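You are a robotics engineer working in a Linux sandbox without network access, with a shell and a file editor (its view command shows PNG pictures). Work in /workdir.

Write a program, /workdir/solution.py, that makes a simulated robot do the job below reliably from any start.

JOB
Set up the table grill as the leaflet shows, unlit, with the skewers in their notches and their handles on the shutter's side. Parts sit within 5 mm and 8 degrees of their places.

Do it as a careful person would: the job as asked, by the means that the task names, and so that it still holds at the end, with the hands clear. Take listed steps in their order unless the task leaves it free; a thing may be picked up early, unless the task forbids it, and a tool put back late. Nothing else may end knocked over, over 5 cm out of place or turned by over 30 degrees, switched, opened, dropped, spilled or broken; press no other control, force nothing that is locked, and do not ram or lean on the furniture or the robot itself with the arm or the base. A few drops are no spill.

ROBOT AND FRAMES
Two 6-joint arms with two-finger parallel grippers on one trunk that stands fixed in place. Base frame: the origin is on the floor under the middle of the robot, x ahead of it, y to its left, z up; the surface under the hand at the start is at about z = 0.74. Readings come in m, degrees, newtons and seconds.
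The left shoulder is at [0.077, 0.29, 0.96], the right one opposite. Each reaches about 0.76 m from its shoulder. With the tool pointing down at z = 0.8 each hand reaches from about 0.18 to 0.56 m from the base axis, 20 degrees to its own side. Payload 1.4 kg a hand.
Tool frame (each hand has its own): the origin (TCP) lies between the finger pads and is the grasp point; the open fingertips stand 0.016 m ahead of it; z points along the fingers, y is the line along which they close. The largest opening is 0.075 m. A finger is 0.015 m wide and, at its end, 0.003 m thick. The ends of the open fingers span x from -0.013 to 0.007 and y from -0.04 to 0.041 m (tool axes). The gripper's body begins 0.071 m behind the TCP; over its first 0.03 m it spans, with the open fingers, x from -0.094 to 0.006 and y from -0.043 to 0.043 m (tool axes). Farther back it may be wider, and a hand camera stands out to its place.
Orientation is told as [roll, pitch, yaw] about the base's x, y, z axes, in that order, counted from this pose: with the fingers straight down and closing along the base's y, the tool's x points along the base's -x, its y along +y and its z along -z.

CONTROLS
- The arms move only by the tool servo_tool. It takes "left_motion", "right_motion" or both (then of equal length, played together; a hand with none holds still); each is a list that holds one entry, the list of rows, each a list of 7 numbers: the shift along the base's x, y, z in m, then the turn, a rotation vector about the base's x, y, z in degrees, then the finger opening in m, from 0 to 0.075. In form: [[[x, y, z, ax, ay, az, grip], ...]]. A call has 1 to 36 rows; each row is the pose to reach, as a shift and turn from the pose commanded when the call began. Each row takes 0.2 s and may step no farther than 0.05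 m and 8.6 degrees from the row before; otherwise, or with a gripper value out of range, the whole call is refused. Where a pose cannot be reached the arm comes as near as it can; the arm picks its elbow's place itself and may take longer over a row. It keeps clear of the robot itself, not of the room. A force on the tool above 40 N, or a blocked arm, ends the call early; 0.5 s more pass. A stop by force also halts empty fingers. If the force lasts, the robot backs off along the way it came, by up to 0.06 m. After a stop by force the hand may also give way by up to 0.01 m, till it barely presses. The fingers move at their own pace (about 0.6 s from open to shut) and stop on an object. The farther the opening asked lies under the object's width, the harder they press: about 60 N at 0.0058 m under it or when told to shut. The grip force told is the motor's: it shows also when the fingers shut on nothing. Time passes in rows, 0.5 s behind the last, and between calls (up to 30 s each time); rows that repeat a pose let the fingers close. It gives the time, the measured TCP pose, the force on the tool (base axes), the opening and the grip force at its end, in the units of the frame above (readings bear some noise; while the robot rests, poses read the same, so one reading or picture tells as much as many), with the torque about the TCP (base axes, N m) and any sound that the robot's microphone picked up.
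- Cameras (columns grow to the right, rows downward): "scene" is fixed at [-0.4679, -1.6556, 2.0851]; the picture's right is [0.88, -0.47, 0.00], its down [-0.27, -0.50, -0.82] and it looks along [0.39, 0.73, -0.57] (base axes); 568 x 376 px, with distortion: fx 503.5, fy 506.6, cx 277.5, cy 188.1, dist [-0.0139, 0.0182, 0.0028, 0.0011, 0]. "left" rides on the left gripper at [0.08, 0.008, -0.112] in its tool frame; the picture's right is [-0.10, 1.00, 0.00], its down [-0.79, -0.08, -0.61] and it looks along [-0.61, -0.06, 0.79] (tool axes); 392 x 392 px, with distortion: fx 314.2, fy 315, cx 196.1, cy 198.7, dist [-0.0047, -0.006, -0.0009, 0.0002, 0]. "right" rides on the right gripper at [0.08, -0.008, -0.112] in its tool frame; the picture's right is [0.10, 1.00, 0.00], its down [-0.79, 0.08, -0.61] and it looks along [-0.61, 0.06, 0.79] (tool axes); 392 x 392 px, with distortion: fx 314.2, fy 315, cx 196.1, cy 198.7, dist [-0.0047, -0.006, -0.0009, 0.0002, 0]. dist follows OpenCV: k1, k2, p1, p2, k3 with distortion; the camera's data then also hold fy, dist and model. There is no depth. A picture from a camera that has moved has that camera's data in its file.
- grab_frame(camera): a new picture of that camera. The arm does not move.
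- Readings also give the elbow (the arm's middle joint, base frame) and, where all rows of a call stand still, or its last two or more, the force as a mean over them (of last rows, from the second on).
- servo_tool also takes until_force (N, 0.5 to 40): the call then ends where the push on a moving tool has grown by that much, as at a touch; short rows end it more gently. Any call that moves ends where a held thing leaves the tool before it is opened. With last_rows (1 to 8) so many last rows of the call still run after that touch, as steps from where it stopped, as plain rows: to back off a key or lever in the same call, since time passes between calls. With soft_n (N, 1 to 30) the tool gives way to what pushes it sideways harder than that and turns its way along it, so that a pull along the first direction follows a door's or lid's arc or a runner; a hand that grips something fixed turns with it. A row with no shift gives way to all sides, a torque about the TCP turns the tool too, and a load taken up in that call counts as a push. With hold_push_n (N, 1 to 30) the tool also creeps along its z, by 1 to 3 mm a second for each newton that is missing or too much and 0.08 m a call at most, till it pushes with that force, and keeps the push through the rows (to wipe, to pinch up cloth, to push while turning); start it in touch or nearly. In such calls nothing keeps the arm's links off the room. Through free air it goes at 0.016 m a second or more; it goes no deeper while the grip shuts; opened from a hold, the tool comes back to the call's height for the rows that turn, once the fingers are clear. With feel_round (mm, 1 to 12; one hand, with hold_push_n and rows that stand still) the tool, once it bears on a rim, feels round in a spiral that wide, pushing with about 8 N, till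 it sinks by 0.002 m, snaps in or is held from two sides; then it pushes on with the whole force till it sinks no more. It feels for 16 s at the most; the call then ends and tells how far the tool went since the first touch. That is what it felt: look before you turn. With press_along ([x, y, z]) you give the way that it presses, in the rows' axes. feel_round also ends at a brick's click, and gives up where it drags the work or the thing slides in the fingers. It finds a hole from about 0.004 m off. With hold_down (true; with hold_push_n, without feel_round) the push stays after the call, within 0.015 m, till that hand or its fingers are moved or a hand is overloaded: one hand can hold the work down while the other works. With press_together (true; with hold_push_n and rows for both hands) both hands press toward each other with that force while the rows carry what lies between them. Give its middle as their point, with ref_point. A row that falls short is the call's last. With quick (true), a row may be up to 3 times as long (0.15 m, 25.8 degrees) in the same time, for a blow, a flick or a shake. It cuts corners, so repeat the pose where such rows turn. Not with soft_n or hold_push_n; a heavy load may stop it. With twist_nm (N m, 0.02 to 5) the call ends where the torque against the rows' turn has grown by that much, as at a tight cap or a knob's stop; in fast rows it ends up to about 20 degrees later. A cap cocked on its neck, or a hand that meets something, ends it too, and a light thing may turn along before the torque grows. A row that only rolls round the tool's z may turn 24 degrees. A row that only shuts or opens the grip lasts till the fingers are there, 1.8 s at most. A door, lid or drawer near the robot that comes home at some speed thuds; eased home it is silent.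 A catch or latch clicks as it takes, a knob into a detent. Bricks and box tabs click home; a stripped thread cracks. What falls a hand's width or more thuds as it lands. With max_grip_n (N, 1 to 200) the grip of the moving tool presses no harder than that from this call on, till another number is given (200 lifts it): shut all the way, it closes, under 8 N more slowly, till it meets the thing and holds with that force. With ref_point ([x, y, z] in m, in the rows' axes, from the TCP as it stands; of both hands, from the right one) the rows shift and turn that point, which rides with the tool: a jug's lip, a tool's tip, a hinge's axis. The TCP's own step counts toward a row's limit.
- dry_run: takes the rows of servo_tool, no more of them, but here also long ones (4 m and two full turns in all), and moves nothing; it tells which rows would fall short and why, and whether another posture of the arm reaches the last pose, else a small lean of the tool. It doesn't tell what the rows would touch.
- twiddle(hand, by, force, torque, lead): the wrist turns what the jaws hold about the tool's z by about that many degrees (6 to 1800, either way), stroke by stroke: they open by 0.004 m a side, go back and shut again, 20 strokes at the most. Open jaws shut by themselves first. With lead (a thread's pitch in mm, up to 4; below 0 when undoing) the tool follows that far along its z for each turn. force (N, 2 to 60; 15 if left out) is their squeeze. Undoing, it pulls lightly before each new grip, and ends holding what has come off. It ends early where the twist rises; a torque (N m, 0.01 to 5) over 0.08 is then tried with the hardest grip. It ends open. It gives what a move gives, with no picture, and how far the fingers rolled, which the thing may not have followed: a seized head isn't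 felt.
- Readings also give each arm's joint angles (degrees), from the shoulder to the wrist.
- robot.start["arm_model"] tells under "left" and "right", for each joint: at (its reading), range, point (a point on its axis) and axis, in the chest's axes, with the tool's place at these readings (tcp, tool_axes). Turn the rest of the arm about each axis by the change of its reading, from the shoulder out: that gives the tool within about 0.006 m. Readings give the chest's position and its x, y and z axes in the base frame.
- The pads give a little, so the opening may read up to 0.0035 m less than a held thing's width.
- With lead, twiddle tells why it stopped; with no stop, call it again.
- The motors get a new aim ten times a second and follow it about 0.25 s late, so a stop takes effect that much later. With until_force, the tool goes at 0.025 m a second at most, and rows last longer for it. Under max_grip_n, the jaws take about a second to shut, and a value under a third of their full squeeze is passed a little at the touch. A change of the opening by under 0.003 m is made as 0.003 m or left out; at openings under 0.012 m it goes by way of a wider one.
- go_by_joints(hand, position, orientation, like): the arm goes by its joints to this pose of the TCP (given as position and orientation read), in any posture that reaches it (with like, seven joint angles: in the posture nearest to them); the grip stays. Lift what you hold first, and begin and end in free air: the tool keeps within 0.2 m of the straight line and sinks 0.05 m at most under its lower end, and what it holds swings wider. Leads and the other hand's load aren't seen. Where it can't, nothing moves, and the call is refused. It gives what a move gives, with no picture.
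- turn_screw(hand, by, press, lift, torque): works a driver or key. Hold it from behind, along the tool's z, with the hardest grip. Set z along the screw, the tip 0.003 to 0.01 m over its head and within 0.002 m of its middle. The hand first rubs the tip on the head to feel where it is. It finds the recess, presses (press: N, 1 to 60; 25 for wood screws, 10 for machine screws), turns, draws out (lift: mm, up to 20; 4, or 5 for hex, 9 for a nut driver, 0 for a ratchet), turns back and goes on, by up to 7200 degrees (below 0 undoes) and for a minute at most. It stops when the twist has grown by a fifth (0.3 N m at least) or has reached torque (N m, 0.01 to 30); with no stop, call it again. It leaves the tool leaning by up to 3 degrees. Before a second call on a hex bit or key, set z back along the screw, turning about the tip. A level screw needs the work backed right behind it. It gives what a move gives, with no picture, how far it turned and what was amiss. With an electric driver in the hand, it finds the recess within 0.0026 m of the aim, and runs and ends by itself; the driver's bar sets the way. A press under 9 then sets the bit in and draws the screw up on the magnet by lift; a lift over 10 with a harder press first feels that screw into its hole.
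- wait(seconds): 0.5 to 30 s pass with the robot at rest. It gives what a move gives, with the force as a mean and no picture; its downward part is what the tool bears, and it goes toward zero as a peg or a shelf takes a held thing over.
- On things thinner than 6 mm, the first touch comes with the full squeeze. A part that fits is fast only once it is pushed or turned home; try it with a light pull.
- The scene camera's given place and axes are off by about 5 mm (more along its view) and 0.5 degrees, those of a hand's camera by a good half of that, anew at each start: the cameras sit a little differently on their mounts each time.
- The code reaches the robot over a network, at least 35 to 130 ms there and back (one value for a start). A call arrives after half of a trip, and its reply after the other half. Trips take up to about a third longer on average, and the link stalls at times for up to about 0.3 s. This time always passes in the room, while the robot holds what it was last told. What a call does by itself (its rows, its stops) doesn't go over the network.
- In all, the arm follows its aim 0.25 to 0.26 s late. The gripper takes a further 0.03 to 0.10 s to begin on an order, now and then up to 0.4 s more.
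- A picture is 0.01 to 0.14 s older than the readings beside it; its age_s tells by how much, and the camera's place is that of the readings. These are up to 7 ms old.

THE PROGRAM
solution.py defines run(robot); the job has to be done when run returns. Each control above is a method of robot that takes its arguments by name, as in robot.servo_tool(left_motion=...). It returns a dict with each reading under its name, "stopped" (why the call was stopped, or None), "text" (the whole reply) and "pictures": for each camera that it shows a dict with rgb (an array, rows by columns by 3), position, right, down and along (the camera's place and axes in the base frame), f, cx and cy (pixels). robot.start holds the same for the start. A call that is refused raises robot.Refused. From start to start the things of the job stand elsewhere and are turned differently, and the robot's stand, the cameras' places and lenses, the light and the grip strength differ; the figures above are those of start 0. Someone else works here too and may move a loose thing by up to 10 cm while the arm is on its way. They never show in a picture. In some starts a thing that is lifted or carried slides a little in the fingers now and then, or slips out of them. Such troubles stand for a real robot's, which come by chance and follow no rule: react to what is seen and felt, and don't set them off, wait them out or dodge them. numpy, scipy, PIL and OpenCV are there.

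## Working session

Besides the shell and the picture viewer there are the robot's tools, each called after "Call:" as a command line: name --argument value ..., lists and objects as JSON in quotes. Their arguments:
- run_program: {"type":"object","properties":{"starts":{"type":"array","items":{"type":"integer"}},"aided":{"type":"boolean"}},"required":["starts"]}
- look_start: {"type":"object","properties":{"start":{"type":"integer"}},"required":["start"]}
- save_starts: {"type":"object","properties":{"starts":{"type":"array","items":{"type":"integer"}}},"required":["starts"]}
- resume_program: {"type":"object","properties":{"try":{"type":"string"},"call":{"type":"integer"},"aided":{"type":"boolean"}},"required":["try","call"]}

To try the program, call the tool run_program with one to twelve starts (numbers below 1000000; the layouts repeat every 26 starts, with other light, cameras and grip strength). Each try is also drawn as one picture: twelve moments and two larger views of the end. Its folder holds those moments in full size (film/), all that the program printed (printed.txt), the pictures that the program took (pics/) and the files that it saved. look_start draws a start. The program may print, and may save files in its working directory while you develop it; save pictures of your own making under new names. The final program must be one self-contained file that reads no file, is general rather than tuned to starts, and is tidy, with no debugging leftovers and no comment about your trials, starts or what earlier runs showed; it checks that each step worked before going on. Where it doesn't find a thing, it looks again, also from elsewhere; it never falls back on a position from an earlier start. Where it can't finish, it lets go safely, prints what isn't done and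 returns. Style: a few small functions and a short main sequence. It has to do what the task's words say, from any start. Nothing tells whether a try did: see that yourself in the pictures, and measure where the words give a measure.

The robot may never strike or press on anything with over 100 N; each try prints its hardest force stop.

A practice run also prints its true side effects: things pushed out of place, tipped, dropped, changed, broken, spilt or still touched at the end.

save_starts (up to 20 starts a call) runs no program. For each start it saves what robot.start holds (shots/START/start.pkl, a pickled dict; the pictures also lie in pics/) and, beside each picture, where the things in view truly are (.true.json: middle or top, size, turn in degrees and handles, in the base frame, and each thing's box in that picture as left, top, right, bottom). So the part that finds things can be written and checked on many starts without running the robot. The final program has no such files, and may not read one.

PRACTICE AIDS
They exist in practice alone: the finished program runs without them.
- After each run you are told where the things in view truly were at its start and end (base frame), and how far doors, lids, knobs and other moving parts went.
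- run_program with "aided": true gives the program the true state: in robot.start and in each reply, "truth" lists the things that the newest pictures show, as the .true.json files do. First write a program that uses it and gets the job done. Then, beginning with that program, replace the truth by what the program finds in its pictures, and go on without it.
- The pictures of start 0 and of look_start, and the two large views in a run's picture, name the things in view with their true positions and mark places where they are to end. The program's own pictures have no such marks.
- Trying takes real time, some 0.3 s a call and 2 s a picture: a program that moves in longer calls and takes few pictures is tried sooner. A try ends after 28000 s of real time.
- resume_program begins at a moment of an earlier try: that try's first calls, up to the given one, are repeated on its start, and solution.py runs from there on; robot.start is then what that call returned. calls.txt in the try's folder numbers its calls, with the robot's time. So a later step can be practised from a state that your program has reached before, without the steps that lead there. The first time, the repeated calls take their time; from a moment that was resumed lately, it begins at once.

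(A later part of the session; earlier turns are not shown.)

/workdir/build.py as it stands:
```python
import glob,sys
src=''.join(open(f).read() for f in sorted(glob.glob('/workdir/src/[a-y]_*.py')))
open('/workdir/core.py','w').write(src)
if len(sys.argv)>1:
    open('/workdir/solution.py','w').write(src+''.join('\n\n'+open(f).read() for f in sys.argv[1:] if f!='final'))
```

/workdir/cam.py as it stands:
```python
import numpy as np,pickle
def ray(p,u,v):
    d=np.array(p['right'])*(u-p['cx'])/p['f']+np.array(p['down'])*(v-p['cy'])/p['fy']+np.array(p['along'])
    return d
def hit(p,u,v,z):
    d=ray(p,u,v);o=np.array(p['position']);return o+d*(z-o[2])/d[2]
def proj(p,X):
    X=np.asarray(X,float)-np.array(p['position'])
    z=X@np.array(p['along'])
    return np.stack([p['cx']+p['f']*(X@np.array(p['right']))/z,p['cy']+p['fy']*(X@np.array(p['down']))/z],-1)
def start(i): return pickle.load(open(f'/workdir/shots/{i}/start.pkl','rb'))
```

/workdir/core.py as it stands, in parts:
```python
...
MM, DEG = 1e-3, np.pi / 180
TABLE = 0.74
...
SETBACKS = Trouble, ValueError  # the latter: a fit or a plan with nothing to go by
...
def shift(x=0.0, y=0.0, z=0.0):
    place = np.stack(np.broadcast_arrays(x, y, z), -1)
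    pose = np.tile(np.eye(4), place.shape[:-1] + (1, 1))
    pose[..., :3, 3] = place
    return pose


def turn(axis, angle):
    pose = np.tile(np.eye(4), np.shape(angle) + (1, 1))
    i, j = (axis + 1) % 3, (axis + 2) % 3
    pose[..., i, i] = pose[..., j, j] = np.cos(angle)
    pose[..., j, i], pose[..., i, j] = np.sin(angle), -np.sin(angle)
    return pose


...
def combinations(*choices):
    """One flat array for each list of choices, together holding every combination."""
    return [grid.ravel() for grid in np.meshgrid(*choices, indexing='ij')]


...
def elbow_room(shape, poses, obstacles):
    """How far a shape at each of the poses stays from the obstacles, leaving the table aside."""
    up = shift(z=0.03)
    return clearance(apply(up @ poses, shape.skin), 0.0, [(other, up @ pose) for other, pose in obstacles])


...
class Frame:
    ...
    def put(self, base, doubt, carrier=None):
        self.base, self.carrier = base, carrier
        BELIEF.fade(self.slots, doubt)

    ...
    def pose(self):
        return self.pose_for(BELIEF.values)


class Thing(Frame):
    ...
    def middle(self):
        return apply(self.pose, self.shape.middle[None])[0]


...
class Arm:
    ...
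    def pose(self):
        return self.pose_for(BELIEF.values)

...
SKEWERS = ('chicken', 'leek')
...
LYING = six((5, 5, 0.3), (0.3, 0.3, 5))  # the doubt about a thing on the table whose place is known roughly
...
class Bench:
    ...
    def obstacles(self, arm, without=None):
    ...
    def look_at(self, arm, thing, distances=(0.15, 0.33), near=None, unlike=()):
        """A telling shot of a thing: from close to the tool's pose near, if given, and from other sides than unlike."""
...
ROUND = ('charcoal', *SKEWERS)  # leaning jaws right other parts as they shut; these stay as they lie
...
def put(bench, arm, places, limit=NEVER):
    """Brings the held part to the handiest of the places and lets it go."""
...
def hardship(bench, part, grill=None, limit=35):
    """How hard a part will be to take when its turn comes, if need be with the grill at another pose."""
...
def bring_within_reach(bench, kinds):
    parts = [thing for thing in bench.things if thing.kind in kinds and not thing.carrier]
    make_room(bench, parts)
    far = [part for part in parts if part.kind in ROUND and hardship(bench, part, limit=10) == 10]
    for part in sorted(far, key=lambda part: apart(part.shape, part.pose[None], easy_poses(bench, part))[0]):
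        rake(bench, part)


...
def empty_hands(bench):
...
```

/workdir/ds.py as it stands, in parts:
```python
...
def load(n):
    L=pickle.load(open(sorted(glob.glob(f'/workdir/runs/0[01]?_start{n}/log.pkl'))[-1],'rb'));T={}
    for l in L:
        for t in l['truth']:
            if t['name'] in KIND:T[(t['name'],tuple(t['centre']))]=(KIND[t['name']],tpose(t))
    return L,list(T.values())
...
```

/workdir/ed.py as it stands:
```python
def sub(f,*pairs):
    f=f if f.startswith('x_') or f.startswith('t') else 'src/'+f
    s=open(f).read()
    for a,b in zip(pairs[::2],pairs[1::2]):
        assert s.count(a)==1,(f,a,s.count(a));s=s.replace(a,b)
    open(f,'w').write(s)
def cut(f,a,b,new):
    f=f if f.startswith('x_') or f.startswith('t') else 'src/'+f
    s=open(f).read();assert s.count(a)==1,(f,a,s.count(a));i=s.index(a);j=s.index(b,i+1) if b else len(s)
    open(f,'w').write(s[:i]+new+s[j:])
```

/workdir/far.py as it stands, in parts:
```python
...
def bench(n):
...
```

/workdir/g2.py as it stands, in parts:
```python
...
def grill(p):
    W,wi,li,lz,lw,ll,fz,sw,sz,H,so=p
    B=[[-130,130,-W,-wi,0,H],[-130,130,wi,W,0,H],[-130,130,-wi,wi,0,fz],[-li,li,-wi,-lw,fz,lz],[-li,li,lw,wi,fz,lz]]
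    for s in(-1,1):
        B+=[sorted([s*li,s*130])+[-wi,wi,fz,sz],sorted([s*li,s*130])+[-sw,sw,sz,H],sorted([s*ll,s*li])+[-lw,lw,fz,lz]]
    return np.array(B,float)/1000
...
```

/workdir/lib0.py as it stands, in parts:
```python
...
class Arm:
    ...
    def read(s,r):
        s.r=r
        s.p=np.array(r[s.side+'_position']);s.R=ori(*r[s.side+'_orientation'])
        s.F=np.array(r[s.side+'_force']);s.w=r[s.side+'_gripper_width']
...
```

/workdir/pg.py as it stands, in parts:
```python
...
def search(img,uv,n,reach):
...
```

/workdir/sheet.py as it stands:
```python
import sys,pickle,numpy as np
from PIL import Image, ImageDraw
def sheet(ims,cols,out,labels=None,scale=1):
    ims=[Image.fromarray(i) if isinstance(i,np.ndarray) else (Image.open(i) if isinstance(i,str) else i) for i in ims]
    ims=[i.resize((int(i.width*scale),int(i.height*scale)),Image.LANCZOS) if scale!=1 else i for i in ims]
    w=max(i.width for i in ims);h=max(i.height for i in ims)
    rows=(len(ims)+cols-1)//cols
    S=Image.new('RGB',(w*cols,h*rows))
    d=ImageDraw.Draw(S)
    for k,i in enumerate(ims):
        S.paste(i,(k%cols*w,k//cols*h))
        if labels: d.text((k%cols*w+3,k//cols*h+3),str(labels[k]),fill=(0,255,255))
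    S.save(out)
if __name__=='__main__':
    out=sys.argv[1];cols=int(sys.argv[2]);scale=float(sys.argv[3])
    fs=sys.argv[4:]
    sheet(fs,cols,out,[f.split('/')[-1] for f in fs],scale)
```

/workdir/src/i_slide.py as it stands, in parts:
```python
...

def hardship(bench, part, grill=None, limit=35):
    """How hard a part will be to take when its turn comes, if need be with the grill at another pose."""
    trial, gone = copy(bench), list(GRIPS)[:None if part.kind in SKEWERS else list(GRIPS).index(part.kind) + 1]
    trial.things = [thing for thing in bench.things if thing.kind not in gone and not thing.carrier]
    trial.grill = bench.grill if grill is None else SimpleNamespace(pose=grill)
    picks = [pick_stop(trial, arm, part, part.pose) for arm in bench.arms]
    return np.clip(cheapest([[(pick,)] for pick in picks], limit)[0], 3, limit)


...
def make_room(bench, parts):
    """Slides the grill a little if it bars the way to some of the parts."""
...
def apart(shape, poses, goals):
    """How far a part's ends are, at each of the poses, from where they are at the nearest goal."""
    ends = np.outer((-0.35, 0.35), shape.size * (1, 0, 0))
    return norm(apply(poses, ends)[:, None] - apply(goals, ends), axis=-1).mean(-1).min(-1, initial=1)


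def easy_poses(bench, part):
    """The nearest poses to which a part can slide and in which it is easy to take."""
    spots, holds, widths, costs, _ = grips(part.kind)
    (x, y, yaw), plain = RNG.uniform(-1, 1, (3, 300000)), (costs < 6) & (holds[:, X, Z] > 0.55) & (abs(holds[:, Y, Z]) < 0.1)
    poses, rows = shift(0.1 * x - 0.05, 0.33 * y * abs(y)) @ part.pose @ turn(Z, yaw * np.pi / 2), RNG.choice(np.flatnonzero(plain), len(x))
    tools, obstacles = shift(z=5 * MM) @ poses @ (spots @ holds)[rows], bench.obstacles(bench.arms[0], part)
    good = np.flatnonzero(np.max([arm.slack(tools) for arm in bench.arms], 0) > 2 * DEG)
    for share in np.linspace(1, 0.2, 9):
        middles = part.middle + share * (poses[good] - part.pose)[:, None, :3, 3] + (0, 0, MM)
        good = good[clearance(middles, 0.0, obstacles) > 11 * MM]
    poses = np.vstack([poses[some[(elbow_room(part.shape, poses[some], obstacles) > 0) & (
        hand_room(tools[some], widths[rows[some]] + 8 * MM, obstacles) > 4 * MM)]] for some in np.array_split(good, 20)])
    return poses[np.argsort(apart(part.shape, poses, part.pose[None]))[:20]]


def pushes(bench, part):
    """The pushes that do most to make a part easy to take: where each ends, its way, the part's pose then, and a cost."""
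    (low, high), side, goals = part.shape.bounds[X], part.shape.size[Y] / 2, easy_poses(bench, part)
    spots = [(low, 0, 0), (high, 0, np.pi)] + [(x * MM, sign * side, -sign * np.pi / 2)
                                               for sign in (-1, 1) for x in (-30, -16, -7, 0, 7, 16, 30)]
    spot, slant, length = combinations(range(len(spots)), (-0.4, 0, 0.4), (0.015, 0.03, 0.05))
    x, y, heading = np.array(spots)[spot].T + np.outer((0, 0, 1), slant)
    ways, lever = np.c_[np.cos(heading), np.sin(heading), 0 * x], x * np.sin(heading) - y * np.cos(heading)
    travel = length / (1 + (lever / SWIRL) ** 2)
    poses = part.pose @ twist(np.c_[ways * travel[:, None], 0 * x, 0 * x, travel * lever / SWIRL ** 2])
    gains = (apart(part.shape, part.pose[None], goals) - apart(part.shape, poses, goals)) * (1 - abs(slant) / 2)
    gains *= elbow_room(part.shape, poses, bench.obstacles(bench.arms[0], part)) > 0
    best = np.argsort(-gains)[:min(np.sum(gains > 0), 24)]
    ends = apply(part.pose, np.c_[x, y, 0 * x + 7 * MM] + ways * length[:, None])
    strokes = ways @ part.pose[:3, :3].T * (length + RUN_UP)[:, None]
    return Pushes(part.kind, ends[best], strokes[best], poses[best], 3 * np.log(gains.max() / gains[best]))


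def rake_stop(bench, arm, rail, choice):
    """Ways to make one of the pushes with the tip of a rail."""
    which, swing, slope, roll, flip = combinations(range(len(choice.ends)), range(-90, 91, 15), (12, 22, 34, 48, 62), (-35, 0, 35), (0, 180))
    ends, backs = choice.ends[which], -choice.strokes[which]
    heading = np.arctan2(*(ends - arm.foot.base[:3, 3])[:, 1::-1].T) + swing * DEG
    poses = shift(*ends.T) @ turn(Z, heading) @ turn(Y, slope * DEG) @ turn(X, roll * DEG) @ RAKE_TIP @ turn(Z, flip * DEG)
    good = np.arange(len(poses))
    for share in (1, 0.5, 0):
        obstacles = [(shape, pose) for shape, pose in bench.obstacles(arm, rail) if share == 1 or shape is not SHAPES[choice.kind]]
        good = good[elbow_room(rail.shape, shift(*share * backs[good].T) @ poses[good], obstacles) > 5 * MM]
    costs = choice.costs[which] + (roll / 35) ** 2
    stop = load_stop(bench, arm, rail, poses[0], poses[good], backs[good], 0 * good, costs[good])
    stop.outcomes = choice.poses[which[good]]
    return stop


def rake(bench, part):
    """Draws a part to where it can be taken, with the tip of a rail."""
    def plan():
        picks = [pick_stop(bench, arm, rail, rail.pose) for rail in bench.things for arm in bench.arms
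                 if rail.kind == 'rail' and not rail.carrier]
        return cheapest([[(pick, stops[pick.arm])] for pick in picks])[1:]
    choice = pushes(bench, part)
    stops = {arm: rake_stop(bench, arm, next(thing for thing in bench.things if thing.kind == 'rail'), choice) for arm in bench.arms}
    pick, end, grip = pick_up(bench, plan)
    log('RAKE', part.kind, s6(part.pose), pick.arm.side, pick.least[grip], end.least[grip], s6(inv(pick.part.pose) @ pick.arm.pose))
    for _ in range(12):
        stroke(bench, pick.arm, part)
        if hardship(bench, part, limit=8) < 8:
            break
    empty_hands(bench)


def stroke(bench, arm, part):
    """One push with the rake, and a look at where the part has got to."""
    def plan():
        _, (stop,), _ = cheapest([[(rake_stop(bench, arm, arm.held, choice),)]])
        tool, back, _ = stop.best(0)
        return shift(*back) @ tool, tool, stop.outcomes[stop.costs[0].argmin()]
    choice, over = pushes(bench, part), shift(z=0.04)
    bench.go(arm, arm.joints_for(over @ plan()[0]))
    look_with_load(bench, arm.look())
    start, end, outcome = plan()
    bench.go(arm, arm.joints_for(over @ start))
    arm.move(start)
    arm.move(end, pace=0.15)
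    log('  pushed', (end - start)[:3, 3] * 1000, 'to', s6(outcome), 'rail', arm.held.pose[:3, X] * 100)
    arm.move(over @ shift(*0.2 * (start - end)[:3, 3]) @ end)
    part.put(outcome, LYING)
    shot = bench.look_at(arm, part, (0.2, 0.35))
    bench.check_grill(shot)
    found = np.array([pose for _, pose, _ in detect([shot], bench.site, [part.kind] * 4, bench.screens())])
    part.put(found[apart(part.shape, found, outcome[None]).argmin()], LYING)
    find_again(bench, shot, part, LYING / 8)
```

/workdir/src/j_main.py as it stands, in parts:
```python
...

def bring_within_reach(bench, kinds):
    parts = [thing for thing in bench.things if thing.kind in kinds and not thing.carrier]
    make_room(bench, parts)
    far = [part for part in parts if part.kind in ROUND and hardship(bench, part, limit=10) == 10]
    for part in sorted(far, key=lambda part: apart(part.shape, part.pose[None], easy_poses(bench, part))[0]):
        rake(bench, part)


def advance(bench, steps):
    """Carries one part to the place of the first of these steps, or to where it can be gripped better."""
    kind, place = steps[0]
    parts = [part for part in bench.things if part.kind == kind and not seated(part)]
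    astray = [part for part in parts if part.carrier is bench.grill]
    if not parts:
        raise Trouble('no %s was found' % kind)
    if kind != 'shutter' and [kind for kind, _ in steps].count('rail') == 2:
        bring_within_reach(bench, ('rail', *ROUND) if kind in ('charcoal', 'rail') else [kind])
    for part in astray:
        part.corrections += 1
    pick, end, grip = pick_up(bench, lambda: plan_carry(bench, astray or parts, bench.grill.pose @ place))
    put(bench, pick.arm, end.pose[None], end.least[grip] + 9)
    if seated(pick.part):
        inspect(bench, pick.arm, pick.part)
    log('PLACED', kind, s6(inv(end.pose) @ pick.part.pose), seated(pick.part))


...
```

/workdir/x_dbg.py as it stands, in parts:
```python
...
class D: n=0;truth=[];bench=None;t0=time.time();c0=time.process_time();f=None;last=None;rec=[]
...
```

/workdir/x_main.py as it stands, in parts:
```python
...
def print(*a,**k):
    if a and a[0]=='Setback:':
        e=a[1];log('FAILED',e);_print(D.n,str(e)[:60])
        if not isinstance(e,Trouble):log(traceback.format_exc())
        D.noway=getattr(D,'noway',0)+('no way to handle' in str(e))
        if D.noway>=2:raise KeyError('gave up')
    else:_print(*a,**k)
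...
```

```bash
cd /workdir; export OMP_NUM_THREADS=1; cat > /tmp/e.py <<'EOF'
from ed import *
sub('i_slide.py','''    gains *= elbow_room(part.shape, poses, bench.obstacles(bench.arms[0], part)) > 0
''','''    gains *= elbow_room(part.shape, poses, bench.obstacles(bench.arms[0], part)) > -3 * MM
''','''    which, swing, slope, roll, flip = combinations(range(len(choice.ends)), range(-90, 91, 15), (12, 22, 34, 48, 62), (-35, 0, 35), (0, 180))
    ends, backs = choice.ends[which], -choice.strokes[which]
''','''    which, height, swing, slope, roll, flip = combinations(
        np.arange(len(choice.ends)), (7, 13), range(-90, 91, 15), (12, 25, 42, 60), (-35, 0, 35), (0, 180))
    ends, backs = choice.ends[which] + np.outer(height, (0, 0, MM)), -choice.strokes[which]
''','0 * x + 7 * MM]','0 * x]','obstacles) > 5 * MM]','obstacles) > 4 * MM]','choice.costs[which] + (roll / 35) ** 2','choice.costs[which] + (roll / 35) ** 2 + 2 * (height > 7)',
"    shot = bench.look_at(arm, part, (0.2, 0.35))\n","    shot = bench.look_at(arm, part, near=arm.pose)\n")
EOF
PYTHONPATH=. python /tmp/e.py; python build.py; cat > rk1.py <<'EOF'
import sys
exec(open('/workdir/far.py').read().split("if __name__=='__main__':\n  for n in range")[0])
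def log(*a):
    if a[0] in('RAKE','  pushed'):print('  ',*a,flush=True)
def detect(shots,site,wanted,screens):return [(0,D.part.pose,1)]
_rake=rake
def rake(b,p):D.part=p;_rake(b,p)
for n in map(int,sys.argv[1:]):
    out=[];b=bench(n);b.things=[t for t in b.things if t.kind not in('pan','grate','shutter')];t=time.time()
    for _ in range(4):
        try:bring_within_reach(b,('rail',*ROUND));break
        except SETBACKS as e:print(e);empty_hands(b)
    print(n,out,time.time()-t)
EOF
(timeout 570 python rk1.py 16 8 > /tmp/o1 2>&1 &  timeout 570 python rk1.py 23 > /tmp/o2 2>&1; wait); cat /tmp/o1 /tmp/o2
```

```text
   RAKE leek (784.3 257.3 740.0|0.0 0.0 106.0) left 1.5625 1.6363673 (-30.1 0.0 25.5|0.0 130.0 -0.0)
     pushed [-69.211 -19.846   0.   ] to (767.5 252.5 740.0|0.0 0.0 168.1) rail [ 86.677 -26.475 -42.262]
   RAKE charcoal (751.0 72.0 740.0|0.0 0.0 142.0) left 0.5625 1.0 (-27.1 0.0 27.8|-0.0 150.0 0.0)
     pushed [-44.328 -56.737   0.   ] to (720.2 32.6 740.0|0.0 0.0 142.0) rail [ 39.649 -89.418 -20.791]
     pushed [-13.53  -50.209   0.   ] to (712.8 5.0 740.0|0.0 0.0 125.5) rail [ 11.136 -97.179 -20.791]
     pushed [-19.367 -31.527   0.   ] to (706.6 -5.1 740.0|0.0 0.0 109.6) rail [  8.664 -97.43  -20.791]
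no way to handle the rail
   RAKE charcoal (706.6 -5.1 740.0|0.0 0.0 109.6) left 9.251013 7.787293 (-113.3 -0.0 22.5|0.0 160.0 -0.0)
     pushed [-27.258 -25.02    0.   ] to (700.4 -10.8 740.0|0.0 0.0 90.2) rail [  5.884 -97.638 -20.791]
no way to handle the rail
no way to handle the rail
no way to handle the rail
16 ['rai l1.6', 'rai l0.6', 'rai l9.3'] 206.44359469413757
   RAKE chicken (752.7 141.2 740.0|0.0 0.0 -81.0) left 1.5625 0.0 (-30.1 0.0 25.5|-0.0 130.0 -0.0)
     pushed [-11.263  71.114   0.   ] to (744.8 190.6 740.0|0.0 0.0 -81.0) rail [ 70.245 -68.069 -20.791]
     pushed [-11.263  71.114   0.   ] to (737.0 240.0 740.0|0.0 0.0 -81.0) rail [ 96.231 -17.53  -20.791]
     pushed [12.508 50.473  0.   ] to (740.1 252.3 740.0|0.0 0.0 -42.4) rail [ 89.776 -12.42  -42.262]
8 ['rai l1.6'] 44.9091112613678
   RAKE leek (769.0 257.3 740.0|0.0 0.0 107.0) left 0.390625 1.0 (-26.2 -0.0 28.2|0.0 155.0 0.0)
     pushed [-68.854 -21.051   0.   ] to (737.8 247.7 740.0|0.0 0.0 168.9) rail [ 65.156 -72.955 -20.791]
   RAKE charcoal (763.0 41.0 740.0|0.0 0.0 73.0) left 7.308629 3.5334716 (-71.9 0.0 21.3|173.9 -0.0 46.6)
     pushed [  7.424 -71.616   0.   ] to (766.3 9.2 740.0|0.0 0.0 10.4) rail [ 37.717 -82.41  -42.262]
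no way to look at the charcoal
   RAKE charcoal (766.3 9.2 740.0|0.0 0.0 10.4) left 9.501013 1.0144253 (-114.2 -0.0 22.2|177.3 -0.0 31.3)
     pushed [-15.554 -70.3     0.   ] to (755.5 -39.3 740.0|0.0 0.0 1.1) rail [ 31.042 -85.149 -42.262]
no way to look at the charcoal
   RAKE charcoal (755.5 -39.3 740.0|0.0 0.0 1.1) left 9.801521 1.9708326 (-115.1 0.0 21.8|175.7 -0.0 39.0)
     pushed [  1.433 -71.986   0.   ] to (756.4 -84.7 740.0|0.0 0.0 38.8) rail [ 25.478 -86.976 -42.262]
no way to look at the charcoal
   RAKE charcoal (756.4 -84.7 740.0|0.0 0.0 38.8) right 1.265625 2.1114166 (29.4 0.0 26.1|-166.3 0.0 68.9)
     pushed [-32.572  17.551   0.   ] to (746.0 -79.1 740.0|0.0 0.0 22.9) rail [-83.045 -51.684  20.791]
     pushed [ -0.054 -72.      0.   ] to (746.0 -128.8 740.0|0.0 0.0 13.6) rail [-84.65  -49.012  20.791]
23 ['rai l0.4', 'rai l7.3', 'rai l9.5', 'rai l9.8', 'rai r1.3'] 268.6727714538574
```

```bash
cd /workdir; export OMP_NUM_THREADS=1; cat > /tmp/e.py <<'EOF'
from ed import *
cut('i_slide.py','    gains = (apart(','    best = np','''    both = np.vstack([part.pose[None], poses])
    room = elbow_room(part.shape, both, bench.obstacles(bench.arms[0], part))
    lacks = apart(part.shape, both, goals) - room / 2
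    gains = (lacks[0] - lacks[1:]) * (1 - abs(slant) / 2) * (room[1:] > -3 * MM)
''')
sub('i_slide.py','(-35, 0, 35), (0, 180))','range(-50, 51, 25), (0, 180))',"bench.look_at(arm, part, near=arm.pose)","bench.look_at(arm, part, (0.2, 0.5))")
EOF
PYTHONPATH=. python /tmp/e.py; python build.py; (timeout 570 python rk1.py 16 8 > /tmp/o1 2>&1 &  timeout 570 python rk1.py 23 > /tmp/o2 2>&1; wait); cat /tmp/o1 /tmp/o2
```

```text
   RAKE leek (784.3 257.3 740.0|0.0 0.0 106.0) left 0.765625 2.1043444 (-27.9 -0.0 27.3|0.0 145.0 -0.0)
     pushed [ -6.264 -51.621   0.   ] to (782.8 244.7 740.0|0.0 0.0 144.6) rail [ 97.807  -1.253 -20.791]
     pushed [-44.252 -27.309   0.   ] to (758.8 230.0 740.0|0.0 0.0 163.3) rail [ 80.319 -55.826 -20.791]
   RAKE charcoal (751.0 72.0 740.0|0.0 0.0 142.0) left 1.0 0.5102041 (-28.7 0.0 26.7|-0.0 140.0 -0.0)
     pushed [-18.734 -69.52    0.   ] to (738.6 26.0 740.0|0.0 0.0 114.5) rail [ 39.42  -89.52  -20.791]
     pushed [ 29.895 -65.5     0.   ] to (759.4 -19.5 740.0|0.0 0.0 114.5) rail [ 37.605 -90.297 -20.791]
     pushed [ 21.591 -47.306   0.   ] to (771.8 -46.8 740.0|0.0 0.0 114.5) rail [  9.574 -90.124 -42.262]
no way to handle the rail
   RAKE charcoal (771.8 -46.8 740.0|0.0 0.0 114.5) left 0.95810896 3.936719 (-24.4 0.0 28.7|179.3 -0.0 15.7)
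     pushed [ 21.591 -47.306   0.   ] to (784.3 -74.1 740.0|0.0 0.0 114.5) rail [  7.856 -97.499 -20.791]
no way to handle the rail
   RAKE charcoal (784.3 -74.1 740.0|0.0 0.0 114.5) right 1.5625 7.600653 (-30.1 -0.0 25.5|0.0 130.0 -0.0)
     pushed [ 29.895 -65.5     0.   ] to (805.0 -119.6 740.0|0.0 0.0 114.5) rail [ 20.754  88.222 -42.262]
no way to handle the rail
no way to handle the rail
16 ['rai l0.8', 'rai l1.0', 'rai l1.0', 'rai r1.6'] 341.9046902656555
   RAKE chicken (752.7 141.2 740.0|0.0 0.0 -81.0) left 0.765625 0.5187486 (-27.9 0.0 27.3|-0.0 145.0 -0.0)
     pushed [-11.263  71.114   0.   ] to (744.8 190.6 740.0|0.0 0.0 -81.0) rail [ 70.245 -68.069 -20.791]
     pushed [-8.135 51.36   0.   ] to (740.1 220.2 740.0|0.0 0.0 -81.0) rail [ 87.264 -44.189 -20.791]
     pushed [12.508 50.473  0.   ] to (743.2 232.5 740.0|0.0 0.0 -42.4) rail [ 96.494 -16.022 -20.791]
8 ['rai l0.8'] 60.59619355201721
   RAKE leek (769.0 257.3 740.0|0.0 0.0 107.0) left 1.0 0.5102041 (-28.7 0.0 26.7|0.0 140.0 -0.0)
     pushed [-68.854 -21.051   0.   ] to (737.8 247.7 740.0|0.0 0.0 168.9) rail [ 65.156 -72.955 -20.791]
   RAKE charcoal (763.0 41.0 740.0|0.0 0.0 73.0) left 1.6847296 3.5974786 (-27.1 0.0 27.8|175.7 -0.0 39.0)
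     pushed [-15.203 -49.728   0.   ] to (754.2 12.3 740.0|0.0 0.0 73.0) rail [ 18.212 -96.104 -20.791]
     pushed [-21.051 -68.854   0.   ] to (739.6 -35.5 740.0|0.0 0.0 73.0) rail [ 10.923 -89.97  -42.262]
     pushed [-21.051 -68.854   0.   ] to (725.0 -83.3 740.0|0.0 0.0 73.0) rail [  5.007 -90.492 -42.262]
     pushed [-28.378  23.743   0.   ] to (719.4 -78.7 740.0|0.0 0.0 53.5) rail [ 95.203  22.453 -20.791]
23 ['rai l1.0', 'rai l1.7'] 147.63884735107422
```

```bash
cd /workdir; export OMP_NUM_THREADS=1; cat > rk4.py <<'EOF'
import sys
exec(open('/workdir/far.py').read().split("if __name__=='__main__':\n  for n in range")[0])
def log(*a):pass
b=bench(16);b.things=[t for t in b.things if t.kind not in('pan','grate','shutter')]
part=max((t for t in b.things if t.kind=='charcoal'),key=lambda t:t.middle[0])
leek=max((t for t in b.things if t.kind=='leek'),key=lambda t:t.middle[0]);leek.put(shift(.7675,.2525,TABLE)@turn(Z,168*DEG),LYING)
if sys.argv[1]=='1':b.grill.put(shift(-.02,-.035)@b.grill.pose,LYING)
ob=b.obstacles(b.arms[0],part)
def H(p):
    r=elbow_room(part.shape,p[None],ob)[0]
    if r<-.003:return '   x'
    part.put(p,LYING);return '%4.1f'%hardship(b,part,limit=10)
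for x in(.75,.735,.72,.705,.69):
    print(x,' | '.join(' '.join(H(shift(x,y,TABLE)@turn(Z,a*DEG)) for a in(120,140,160,180)) for y in(.18,.15,.12,.09)),flush=True)
EOF
(python rk4.py 0 > /tmp/o1 & python rk4.py 1 > /tmp/o2; wait); cat /tmp/o1; echo; cat /tmp/o2
```

```text
0.75 10.0  7.1 10.0  6.5 | 10.0  7.4  8.9  5.2 | 10.0 10.0 10.0  6.9 | 10.0 10.0 10.0 10.0
0.735 10.0  6.2  7.2  7.9 | 10.0 10.0  6.5  5.4 | 10.0 10.0  6.4  7.3 | 10.0 10.0 10.0 10.0
0.72 10.0 10.0  7.0  3.9 | 10.0 10.0  6.8  5.2 |  7.6 10.0 10.0  6.6 | 10.0 10.0 10.0    x
0.705 10.0 10.0 10.0  7.0 | 10.0  6.7  3.6  4.8 |  5.2  6.8  5.9  6.9 | 10.0 10.0    x    x
0.69 10.0  9.9  7.4  6.8 |  8.5  5.5  4.4  4.8 |  4.5  8.5  8.6  6.6 |  8.4    x    x    x

0.75 10.0  7.1 10.0  6.5 | 10.0  7.4  8.9  5.2 | 10.0 10.0  7.4  4.4 | 10.0  8.9  8.3  7.0
0.735 10.0  6.2  7.2  7.9 | 10.0 10.0  6.5  5.0 |  7.9  7.8  4.8  5.4 | 10.0  8.7  4.4  4.8
0.72 10.0 10.0  7.0  3.9 | 10.0 10.0  6.8  3.8 |  7.5  6.0  3.7  3.4 |  6.3  4.1  3.0  4.6
0.705 10.0 10.0 10.0  7.0 |  6.9  6.3  3.4  3.7 |  5.2  3.4  3.3  5.1 |  6.0  3.1  3.0  4.2
0.69 10.0  9.9  7.4  6.8 |  6.0  3.7  3.0  3.1 |  3.8  3.1  3.4  4.0 |  4.3  3.0  3.0  3.9
```

```bash
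cd /workdir; export OMP_NUM_THREADS=1; cat > /tmp/e.py <<'EOF'
from ed import *
sub('i_slide.py','(costs < 6) & (holds[:, X, Z] > 0.55) & (abs(holds[:, Y, Z]) < 0.1)','(costs < 5) & (holds[:, X, Z] > 0.5)','obstacles) > 4 * MM)]] for some','obstacles) > 2 * MM)]] for some',
'0.33 * y * abs(y)','0.33 * y ** 3','(3, 300000)','(3, 500000)','elbow_room(part.shape, poses[some], obstacles) > 0','elbow_room(part.shape, poses[some], obstacles) > -MM')
EOF
PYTHONPATH=. python /tmp/e.py; python build.py; python rk3.py;  (timeout 500 python rk1.py 16 8 > /tmp/o1 2>&1 &  timeout 500 python rk1.py 23 > /tmp/o2 2>&1; wait); cat /tmp/o1 /tmp/o2
```

```text
16 charcoal (751.0 72.0 740.0|0.0 0.0 142.0) 20 2.900993585586548
    (725.0 102.3 740.0|0.0 0.0 161.3)
    (673.8 118.1 740.0|0.0 0.0 160.6)
    (758.4 216.0 740.0|0.0 0.0 141.8)
    (749.7 224.3 740.0|0.0 0.0 139.1)
    (720.9 -186.9 740.0|-0.0 -0.0 -136.1)
23 charcoal (763.0 41.0 740.0|0.0 0.0 73.0) 20 3.401679754257202
    (728.3 -95.4 740.0|0.0 0.0 48.5)
    (706.4 -95.0 740.0|0.0 0.0 63.7)
    (726.5 -105.2 740.0|0.0 0.0 27.6)
    (694.2 -98.3 740.0|0.0 0.0 18.3)
    (686.6 -97.3 740.0|0.0 0.0 42.1)
16 leek (784.3 257.3 740.0|0.0 0.0 106.0) 20 4.003216743469238
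    (770.5 257.3 740.0|0.0 0.0 137.4)
    (761.4 233.4 740.0|0.0 0.0 141.3)
    (745.0 255.5 740.0|0.0 0.0 132.7)
    (751.6 251.8 740.0|0.0 0.0 145.5)
    (767.2 257.7 740.0|0.0 0.0 149.6)
8 chicken (752.7 141.2 740.0|0.0 0.0 -81.0) 20 2.2845547199249268
    (774.3 253.6 740.0|0.0 0.0 -26.1)
    (757.1 268.7 740.0|0.0 0.0 -22.3)
    (751.1 280.5 740.0|0.0 0.0 -13.1)
    (763.6 297.7 740.0|0.0 0.0 -17.9)
    (761.6 308.5 740.0|0.0 0.0 -11.1)
   RAKE leek (784.3 257.3 740.0|0.0 0.0 106.0) left 1.265625 0.36187088 (-29.4 0.0 26.1|-0.0 135.0 -0.0)
     pushed [49.986 14.333  0.   ] to (794.4 260.2 740.0|0.0 0.0 143.3) rail [ 97.422  -8.757 -20.791]
     pushed [-31.932 -18.69    0.   ] to (781.5 252.7 740.0|0.0 0.0 141.8) rail [ 81.93  -53.433 -20.791]
     pushed [ 17.854 -32.407   0.   ] to (784.5 247.1 740.0|0.0 0.0 161.1) rail [ 90.593  -2.627 -42.262]
     pushed [12.004 34.999  0.   ] to (786.2 252.1 740.0|0.0 0.0 142.4) rail [ 97.632  -5.971 -20.791]
     pushed [-22.555 -29.33    0.   ] to (777.9 241.3 740.0|0.0 0.0 153.7) rail [ 92.757 -31.047 -20.791]
   RAKE charcoal (751.0 72.0 740.0|0.0 0.0 142.0) left 0.015625 5.8435073 (-22.5 0.0 29.0|0.0 175.0 -0.0)
no free way for the left arm
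   RAKE charcoal (751.0 72.0 740.0|0.0 0.0 142.0) left 0.015625 2.2197468 (-22.5 0.0 29.0|0.0 175.0 -0.0)
     pushed [13.53  50.209  0.   ] to (757.5 96.1 740.0|0.0 0.0 171.2) rail [-14.841 -47.747  86.603]
     pushed [ 5.675 36.562  0.   ] to (759.6 109.6 740.0|-0.0 -0.0 -177.5) rail [-13.807 -48.056  86.603]
     pushed [-2.236 51.952  0.   ] to (758.4 136.8 740.0|-0.0 -0.0 -155.0) rail [-11.88  -48.568  86.603]
     pushed [  1.369 -36.975   0.   ] to (759.0 121.9 740.0|-0.0 -0.0 -157.8) rail [20.662 88.244 42.262]
     pushed [ -0.433 -36.997   0.   ] to (758.8 109.4 740.0|-0.0 -0.0 -172.3) rail [  1.732 -90.614 -42.262]
     pushed [ -9.738 -35.696   0.   ] to (755.5 97.3 740.0|0.0 0.0 173.1) rail [-12.977 -48.287  86.603]
no way to handle the rail
16 ['rai l1.3', 'rai l0.0', 'rai l0.0'] 279.36071968078613
   RAKE chicken (752.7 141.2 740.0|0.0 0.0 -81.0) left 0.47569445 2.0408163 (23.5 0.0 28.9|0.0 -175.0 -0.0)
     pushed [-11.263  71.114   0.   ] to (744.8 190.6 740.0|0.0 0.0 -81.0) rail [-24.831  87.163  42.262]
     pushed [71.114 11.263  0.   ] to (777.1 195.7 740.0|-0.0 -0.0 -142.9) rail [ 6.091 49.628 86.603]
     pushed [-22.297  29.527   0.   ] to (774.0 199.9 740.0|-0.0 -0.0 -161.6) rail [ 8.668 49.243 86.603]
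8 ['rai l0.5'] 90.81534552574158
   RAKE leek (769.0 257.3 740.0|0.0 0.0 107.0) left 0.125 2.0408163 (-24.4 -0.0 28.7|179.3 -0.0 15.7)
     pushed [-21.051  68.854   0.   ] to (754.4 305.1 740.0|0.0 0.0 107.0) rail [ 55.632 -71.547 -42.262]
     pushed [-35.383 -10.818   0.   ] to (749.4 303.5 740.0|0.0 0.0 125.6) rail [ 33.961  66.101 -66.913]
   RAKE charcoal (763.0 41.0 740.0|0.0 0.0 73.0) left 0.78125 3.5815938 (-27.1 0.0 27.8|175.7 -0.0 39.0)
     pushed [-15.203 -49.728   0.   ] to (754.2 12.3 740.0|0.0 0.0 73.0) rail [ 18.212 -96.104 -20.791]
     pushed [-21.051 -68.854   0.   ] to (739.6 -35.5 740.0|0.0 0.0 73.0) rail [ 10.923 -89.97  -42.262]
     pushed [-21.051 -68.854   0.   ] to (725.0 -83.3 740.0|0.0 0.0 73.0) rail [  5.007 -90.492 -42.262]
no way to handle the rail
23 ['rai l0.1', 'rai l0.8'] 185.6624321937561
```

```bash
cd /workdir; export OMP_NUM_THREADS=1; cat > /tmp/e.py <<'EOF'
from ed import *
sub('i_slide.py','def hardship(bench, part, grill=None, limit=35)','def hardship(bench, part, pose=None, grill=None, limit=35)',
'part, part.pose) for arm in bench.arms]\n    return np.clip','part, part.pose if pose is None else pose) for arm in bench.arms]\n    return np.clip',
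'if need be with the grill at another pose','if need be with it or the grill at another pose',
'''    return poses[np.argsort(apart(part.shape, poses, part.pose[None]))[:20]]
''','''    poses = poses[np.argsort(apart(part.shape, poses, part.pose[None]))[:80]]
    return np.array(list(itertools.islice((pose for pose in poses if hardship(bench, part, pose, limit=5.5) < 5.5), 8)))
''','def pushes(bench, part):','def pushes(bench, part, goals):',
'(low, high), side, goals = part.shape.bounds[X], part.shape.size[Y] / 2, easy_poses(bench, part)','(low, high), side = part.shape.bounds[X], part.shape.size[Y] / 2',
'    choice = pushes(bench, part)\n','    goals = easy_poses(bench, part)\n    log("RAKE goals", *map(s6, goals[::3]))\n    choice = pushes(bench, part, goals)\n',
'stroke(bench, pick.arm, part)','stroke(bench, pick.arm, part, goals)','def stroke(bench, arm, part)','def stroke(bench, arm, part, goals)','pushes(bench, part), shift','pushes(bench, part, goals), shift')
cut('i_slide.py','    both = np.vstack','    best = np','''    gains = (apart(part.shape, part.pose[None], goals) - apart(part.shape, poses, goals)) * (1 - abs(slant) / 2)
    gains *= elbow_room(part.shape, poses, bench.obstacles(bench.arms[0], part)) > -3 * MM
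''')
cut('j_main.py','def bring_within_reach','def advance','''def bring_within_reach(bench, kind):
    """Eases the way to the parts while that can still be done: before the grill is loaded and the rails are in."""
    lying = [thing for thing in bench.things if not thing.carrier]
    make_room(bench, [part for part in lying if part.kind == kind or kind == 'charcoal' and part.kind in ('rail', *SKEWERS)])
    for part in lying:
        if part.kind in {'charcoal': [kind], 'rail': SKEWERS}.get(kind, ()) and hardship(bench, part, limit=10) == 10:
            rake(bench, part)


''')
sub('j_main.py',"bring_within_reach(bench, ('rail', *ROUND) if kind in ('charcoal', 'rail') else [kind])","bring_within_reach(bench, kind)")
EOF
PYTHONPATH=. python /tmp/e.py; python build.py; cat > rk1.py <<'EOF'
import sys
exec(open('/workdir/far.py').read().split("if __name__=='__main__':\n  for n in range")[0])
def log(*a):
    if a[0][:4] in('RAKE','  pu'):print('  ',*a,flush=True)
def detect(shots,site,wanted,screens):return [(0,D.part.pose,1)]
_rake=rake
def rake(b,p):D.part=p;_rake(b,p)
for n in map(int,sys.argv[1:]):
    out=[];b=bench(n);t=time.time()
    for kind,gone in(('charcoal',('pan','grate','shutter')),('rail',('charcoal',))):
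      b.things=[t for t in b.things if t.kind not in gone]
      for _ in range(3):
        try:bring_within_reach(b,kind);break
        except SETBACKS as e:print(e);empty_hands(b)
    print(n,out,time.time()-t)
EOF
(timeout 570 python rk1.py 16 8 > /tmp/o1 2>&1 &  timeout 570 python rk1.py 23 > /tmp/o2 2>&1; wait); cat /tmp/o1 /tmp/o2
```

```text
   RAKE goals (743.9 200.9 740.0|0.0 0.0 173.5) (749.7 224.3 740.0|0.0 0.0 139.1) (726.0 320.3 740.0|0.0 0.0 144.7)
   RAKE charcoal (751.0 72.0 740.0|0.0 0.0 142.0) left 0.0 2.0408163 (-21.5 0.0 29.0|-0.0 180.0 -0.0)
     pushed [18.734 69.52   0.   ] to (763.9 120.0 740.0|0.0 0.0 151.3) rail [-13.314 -48.195  86.603]
     pushed [ 7.25  71.634  0.   ] to (769.0 169.5 740.0|0.0 0.0 160.6) rail [ -9.987 -48.992  86.603]
     pushed [-4.424 71.864  0.   ] to (766.0 217.1 740.0|0.0 0.0 133.1) rail [-19.133 -46.195  86.603]
zero-size array to reduction operation minimum which has no identity
   RAKE goals (753.7 245.8 740.0|0.0 0.0 140.7) (749.5 256.6 740.0|0.0 0.0 135.6) (750.6 257.3 740.0|0.0 0.0 138.5)
   RAKE leek (784.3 257.3 740.0|0.0 0.0 106.0) left 0.0625 3.3534067 (20.6 0.0 28.9|-0.0 170.0 0.0)
     pushed [-40.458 -32.667   0.   ] to (772.7 247.9 740.0|0.0 0.0 145.1) rail [ -2.029 -49.959  86.603]
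16 ['rai l0.0', 'rai l0.1'] 127.83163952827454
   RAKE goals (763.1 300.3 740.0|0.0 0.0 -0.0) (746.4 314.9 740.0|0.0 0.0 -25.9) (764.9 324.2 740.0|0.0 0.0 -2.8)
   RAKE chicken (752.7 141.2 740.0|0.0 0.0 -81.0) left 0.765625 0.5187486 (-27.9 0.0 27.3|-0.0 145.0 0.0)
     pushed [-11.263  71.114   0.   ] to (744.8 190.6 740.0|0.0 0.0 -81.0) rail [ 70.245 -68.069 -20.791]
     pushed [-8.135 51.36   0.   ] to (740.1 220.2 740.0|0.0 0.0 -81.0) rail [ 87.264 -44.189 -20.791]
     pushed [-8.135 51.36   0.   ] to (735.5 249.9 740.0|0.0 0.0 -81.0) rail [ 96.46  -16.222 -20.791]
     pushed [17.319 69.886  0.   ] to (740.5 270.4 740.0|0.0 0.0 -16.7) rail [ 30.855 -67.606 -66.913]
8 ['rai l0.8'] 74.85097312927246
   RAKE goals (740.0 -94.3 740.0|0.0 0.0 14.9) (733.2 -97.8 740.0|0.0 0.0 13.2) (716.5 -97.6 740.0|0.0 0.0 44.2)
   RAKE charcoal (763.0 41.0 740.0|0.0 0.0 73.0) left 0.78125 3.5970142 (-27.1 0.0 27.8|175.7 -0.0 39.0)
     pushed [-15.203 -49.728   0.   ] to (754.2 12.3 740.0|0.0 0.0 73.0) rail [ 18.212 -96.104 -20.791]
     pushed [-21.051 -68.854   0.   ] to (739.6 -35.5 740.0|0.0 0.0 73.0) rail [ 10.923 -89.97  -42.262]
     pushed [-21.051 -68.854   0.   ] to (725.0 -83.3 740.0|0.0 0.0 73.0) rail [  5.007 -90.492 -42.262]
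     pushed [  3.815 -36.803   0.   ] to (726.0 -92.8 740.0|0.0 0.0 54.2) rail [  3.519 -90.562 -42.262]
   RAKE goals (751.9 259.6 740.0|0.0 0.0 131.9) (750.8 254.8 740.0|0.0 0.0 149.7) (741.4 224.3 740.0|0.0 0.0 156.5)
   RAKE leek (769.0 257.3 740.0|0.0 0.0 107.0) left 1.0 0.5102041 (28.7 -0.0 26.7|-169.1 0.0 61.6)
     pushed [-49.728 -15.203   0.   ] to (750.3 251.5 740.0|0.0 0.0 144.2) rail [-65.884  72.298  20.791]
23 ['rai l0.8', 'rai l1.0'] 120.13109230995178
```

```bash
cd /workdir; cat > sk5.py <<'EOF'
import glob,re,collections
H=collections.defaultdict(list)
for r in sorted(glob.glob('runs/02[2-3]_*')+glob.glob('runs/019_*')):
    L=open(r+'/log.txt').read().split('\n');rel=None
    for l in L:
        m=re.search(r'release \((.*?)\|(.*?)\) opening (\d+)',l)
        if m:rel=(float(m[2].split()[0]),float(m[1].split()[2]),int(m[3]))
        m=re.search(r'before release.*tilt (\d+)',l)
        if m:pre=int(m[1])
        m=re.search(r'inspected (chicken|leek).*TRUE.*tilt (\d+)',l)
        if m:
            H[m[1]].append((int(m[2]),pre,rel,r[5:]))
for k,v in H.items():
    print(k,len(v),sorted(collections.Counter(t for t,*_ in v).items()))
    print([x for x in v if x[0]>5])
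    print('pre',sorted(collections.Counter(x[1]//5*5 for x in v).items()))
EOF
python sk5.py
```

```text
chicken 40 [(0, 36), (11, 3), (48, 1)]
[(11, 11, (-0.0, 1.0, 37), '019_start36'), (11, 11, (-0.0, 1.0, 37), '019_start36'), (11, 11, (0.0, 1.0, 37), '019_start47'), (48, 11, (-12.8, 1.3, 31), '023_start81')]
pre [(0, 26), (5, 6), (10, 7), (15, 1)]
leek 24 [(0, 24)]
[]
pre [(0, 14), (5, 6), (10, 3), (15, 1)]
```

```bash
cd /workdir; grep -E "chicken" runs/019_start47/log.txt | grep -E "tilt 1[0-9]|PLACED" | cut -c1-170 | head -20; grep -E "END chicken" runs/019_start47/log.txt runs/019_start36/log.txt; python - <<'EOF'
import json,glob,collections
c=collections.Counter()
for f in glob.glob('shots/*/pics/*scene*.true.json'):
    d=json.load(open(f));d=d if isinstance(d,list) else d.get('things',d)
    for t in d:
        if 'skewer' in t['name'] and 'tilt' in t:c[t['name'],round(t['tilt'])]+=1
print(c)
EOF
```

```text
[442]   loc l chicken 0.73*/0.79/0.83 134 moved (-0.3 -0.1 -0.1|0.3 0.0 0.1) vs truth [ 0.6  1.9 -8.2] tilt 11
[451]   inspected chicken 0.48/0.71/0.71 err [-0.2  0.5  2.2] tilt 11 TRUE [ 0.  -2.5 11.9] yaw 0 tilt 11
[451] PLACED chicken (-3.8 0.3 11.6|1.5 9.2 0.2) False
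[454]   loc l chicken 0.74*/0.78/0.88 166 moved (-0.3 -0.2 -0.2|-0.4 0.2 0.9) vs truth [0.1 0.3 2.1] tilt 11
[456]   loc l chicken 0.76/0.84*/0.82 171 moved (-0.0 -0.5 0.3|-2.0 3.3 -0.8) vs truth [-0.   1.1  3.2] tilt 11
[484] PLACED chicken (1.7 -1.3 0.2|2.5 -0.1 1.7) True
[562] PLACED chicken (-0.0 -0.7 -0.3|1.1 0.2 1.7) True
[603]   loc l chicken 0.77*/0.73/0.74 127 moved (0.0 -0.2 -0.2|-0.0 -0.1 0.1) vs truth [ 1.   2.  -4.3] tilt 19
[608] PLACED chicken (0.2 -2.0 0.6|-1.9 0.1 2.3) True
runs/019_start47/log.txt:[613] END chicken [ 2.   1.5 -0.1] yaw 2 tilt 0
runs/019_start47/log.txt:[613] END chicken [ 2.  -0.5 -0.1] yaw 1 tilt 0
runs/019_start47/log.txt:[613] END chicken [ 3.  -0.5 -0.1] yaw 2 tilt 0
runs/019_start36/log.txt:[517] END chicken [ 1.   1.5 -0.1] yaw 0 tilt 0
runs/019_start36/log.txt:[517] END chicken [ 1.   0.5 -0.1] yaw 1 tilt 0
runs/019_start36/log.txt:[517] END chicken [ 1.  -0.5 -0.1] yaw 0 tilt 0
Counter({('chicken skewer', 0): 82, ('skewer rail', 0): 55, ('leek skewer', 0): 53, ('skewer platter', 0): 4})
```

```bash
cd /workdir; cat runs/023_start81/printed.txt; grep -nE "PLACED charcoal|TROUBLE|CHECKPOINT|inspected charcoal" runs/023_start81/log.txt | sed -n 5,30p | cut -c1-160; cat rp.py; python - <<'EOF'
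import glob,re,collections
H=collections.defaultdict(list)
for r in sorted(glob.glob('/workdir/runs/02[2-3]_*')+glob.glob('/workdir/runs/019_*')):
    w=None
    for l in open(r+'/log.txt'):
        m=re.search(r'grip 0.0 -> (\S+)',l)
        if m:w=float(m[1])
        m=re.search(r'bottom (\w+)',l)
        if m and w:H[m[1]].append(w);w=None
for k,v in H.items():print(k,sorted(collections.Counter(round(x) for x in v).items()))
EOF
```

```text
259 no way to handle the charcoal
The grill is set up.
left 0 carries 17
14 seen; char 5.4, chic 0.2 0/48
205:[140] CHECKPOINT 11 cpu 35 wall 401
251:[167]   inspected charcoal 0.82/0.84/0.88 err [ 0.2 -0.4  0.6] tilt 0 TRUE [1.  1.1 0.2] yaw 0 tilt 0
252:[167] PLACED charcoal (1.3 1.3 0.8|5.5 0.0 -0.5) True
253:[167] CHECKPOINT 10 cpu 50 wall 477
299:[194]   inspected charcoal 0.89/0.84 err [-0.3  0.4  0.1] tilt 0 TRUE [-0.   1.1  0.2] yaw -1 tilt 0
300:[194] PLACED charcoal (0.1 1.4 0.3|-0.1 -1.5 179.2) True
301:[194] CHECKPOINT 9 cpu 59 wall 538
351:[224]   inspected charcoal 0.97 err [-0.4  1.  -0.2] tilt 0 TRUE [0.  0.1 0.2] yaw 1 tilt 0
352:[224] PLACED charcoal (-0.5 0.9 -0.0|-1.4 -0.0 1.1) True
353:[224] CHECKPOINT 8 cpu 74 wall 614
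407:[254]   inspected charcoal 0.79/0.80/0.85 err [0.9 1.1 0.1] tilt 0 TRUE [-5.  -1.9  0.2] yaw 0 tilt 0
408:[254] PLACED charcoal (-3.3 -0.5 0.3|-0.0 -0.2 -0.6) False
409:[254] CHECKPOINT 8 cpu 87 wall 695
426:[259] TROUBLE in cheapest : no way to handle the charcoal
439:[268]   inspected charcoal 0.85/0.87 err [1.  1.5 0.2] tilt 0 TRUE [-5.  -1.9  0.2] yaw 0 tilt 0
464:[297] CHECKPOINT 7 cpu 118 wall 827
517:[324] CHECKPOINT 6 cpu 125 wall 910
558:[350] CHECKPOINT 5 cpu 130 wall 998
603:[376] CHECKPOINT 4 cpu 135 wall 1057
648:[402] CHECKPOINT 3 cpu 141 wall 1122
692:[429] CHECKPOINT 2 cpu 149 wall 1191
735:[456] CHECKPOINT 2 cpu 169 wall 1300
776:[482] CHECKPOINT 1 cpu 182 wall 1378
# helpers to look at a run's recorded shots offline
import pickle,json,glob,sys,re,os
exec(open('/workdir/core.py').read())
_cwd=os.getcwd();os.makedirs('/tmp/fake',exist_ok=True);os.chdir('/tmp/fake')
exec(open('/workdir/x_dbg.py').read())
from cam import start
from sheet import sheet
class Dummy:
    def __init__(s):os.chdir('/workdir');s.start=start(0);os.chdir('/tmp/fake')
def rdir(r,s):return glob.glob('/workdir/runs/%03d_start%s'%(int(r),s))[0]
def calls(run):
    """call number -> (args, last reply with readings, picture file, truth)"""
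    rec=pickle.load(open(run+'/rec.pkl','rb'));pics=sorted(glob.glob(run+'/pics/*.json'),key=lambda f:int(f.split('/')[-1].split('_')[0]))[3:];p=0;out={};last=None
    for n,(a,r) in enumerate(rec,1):
        f=None
        if 'camera' in a:f=pics[p];p+=1
        else:last=r
        out[n]=(a,last,f,r.get('truth'))
    return out
def picture(f):
    j=json.load(open(f));j['rgb']=np.array(Image.open(f[:-4]+'png').convert('RGB'));return j
def bench_at(run,n):
    n=max(k for k in (int(f.split('/')[-1][:-4]) for f in glob.glob(run+'/ck/*.pkl')) if k<=n)
    BELIEF.__init__();return restore(pickle.load(open(run+'/ck/%d.pkl'%n,'rb')),Dummy())
shutter [(5, 26), (6, 4)]
pan [(5, 1), (6, 5), (35, 17), (36, 5), (37, 1)]
grate [(8, 47), (32, 9)]
charcoal [(19, 1), (20, 1), (21, 8), (22, 41), (23, 24), (24, 22)]
rail [(9, 28)]
chicken [(25, 5), (26, 36), (27, 2), (28, 2)]
leek [(25, 4), (26, 20), (27, 3), (28, 2), (29, 1)]
```

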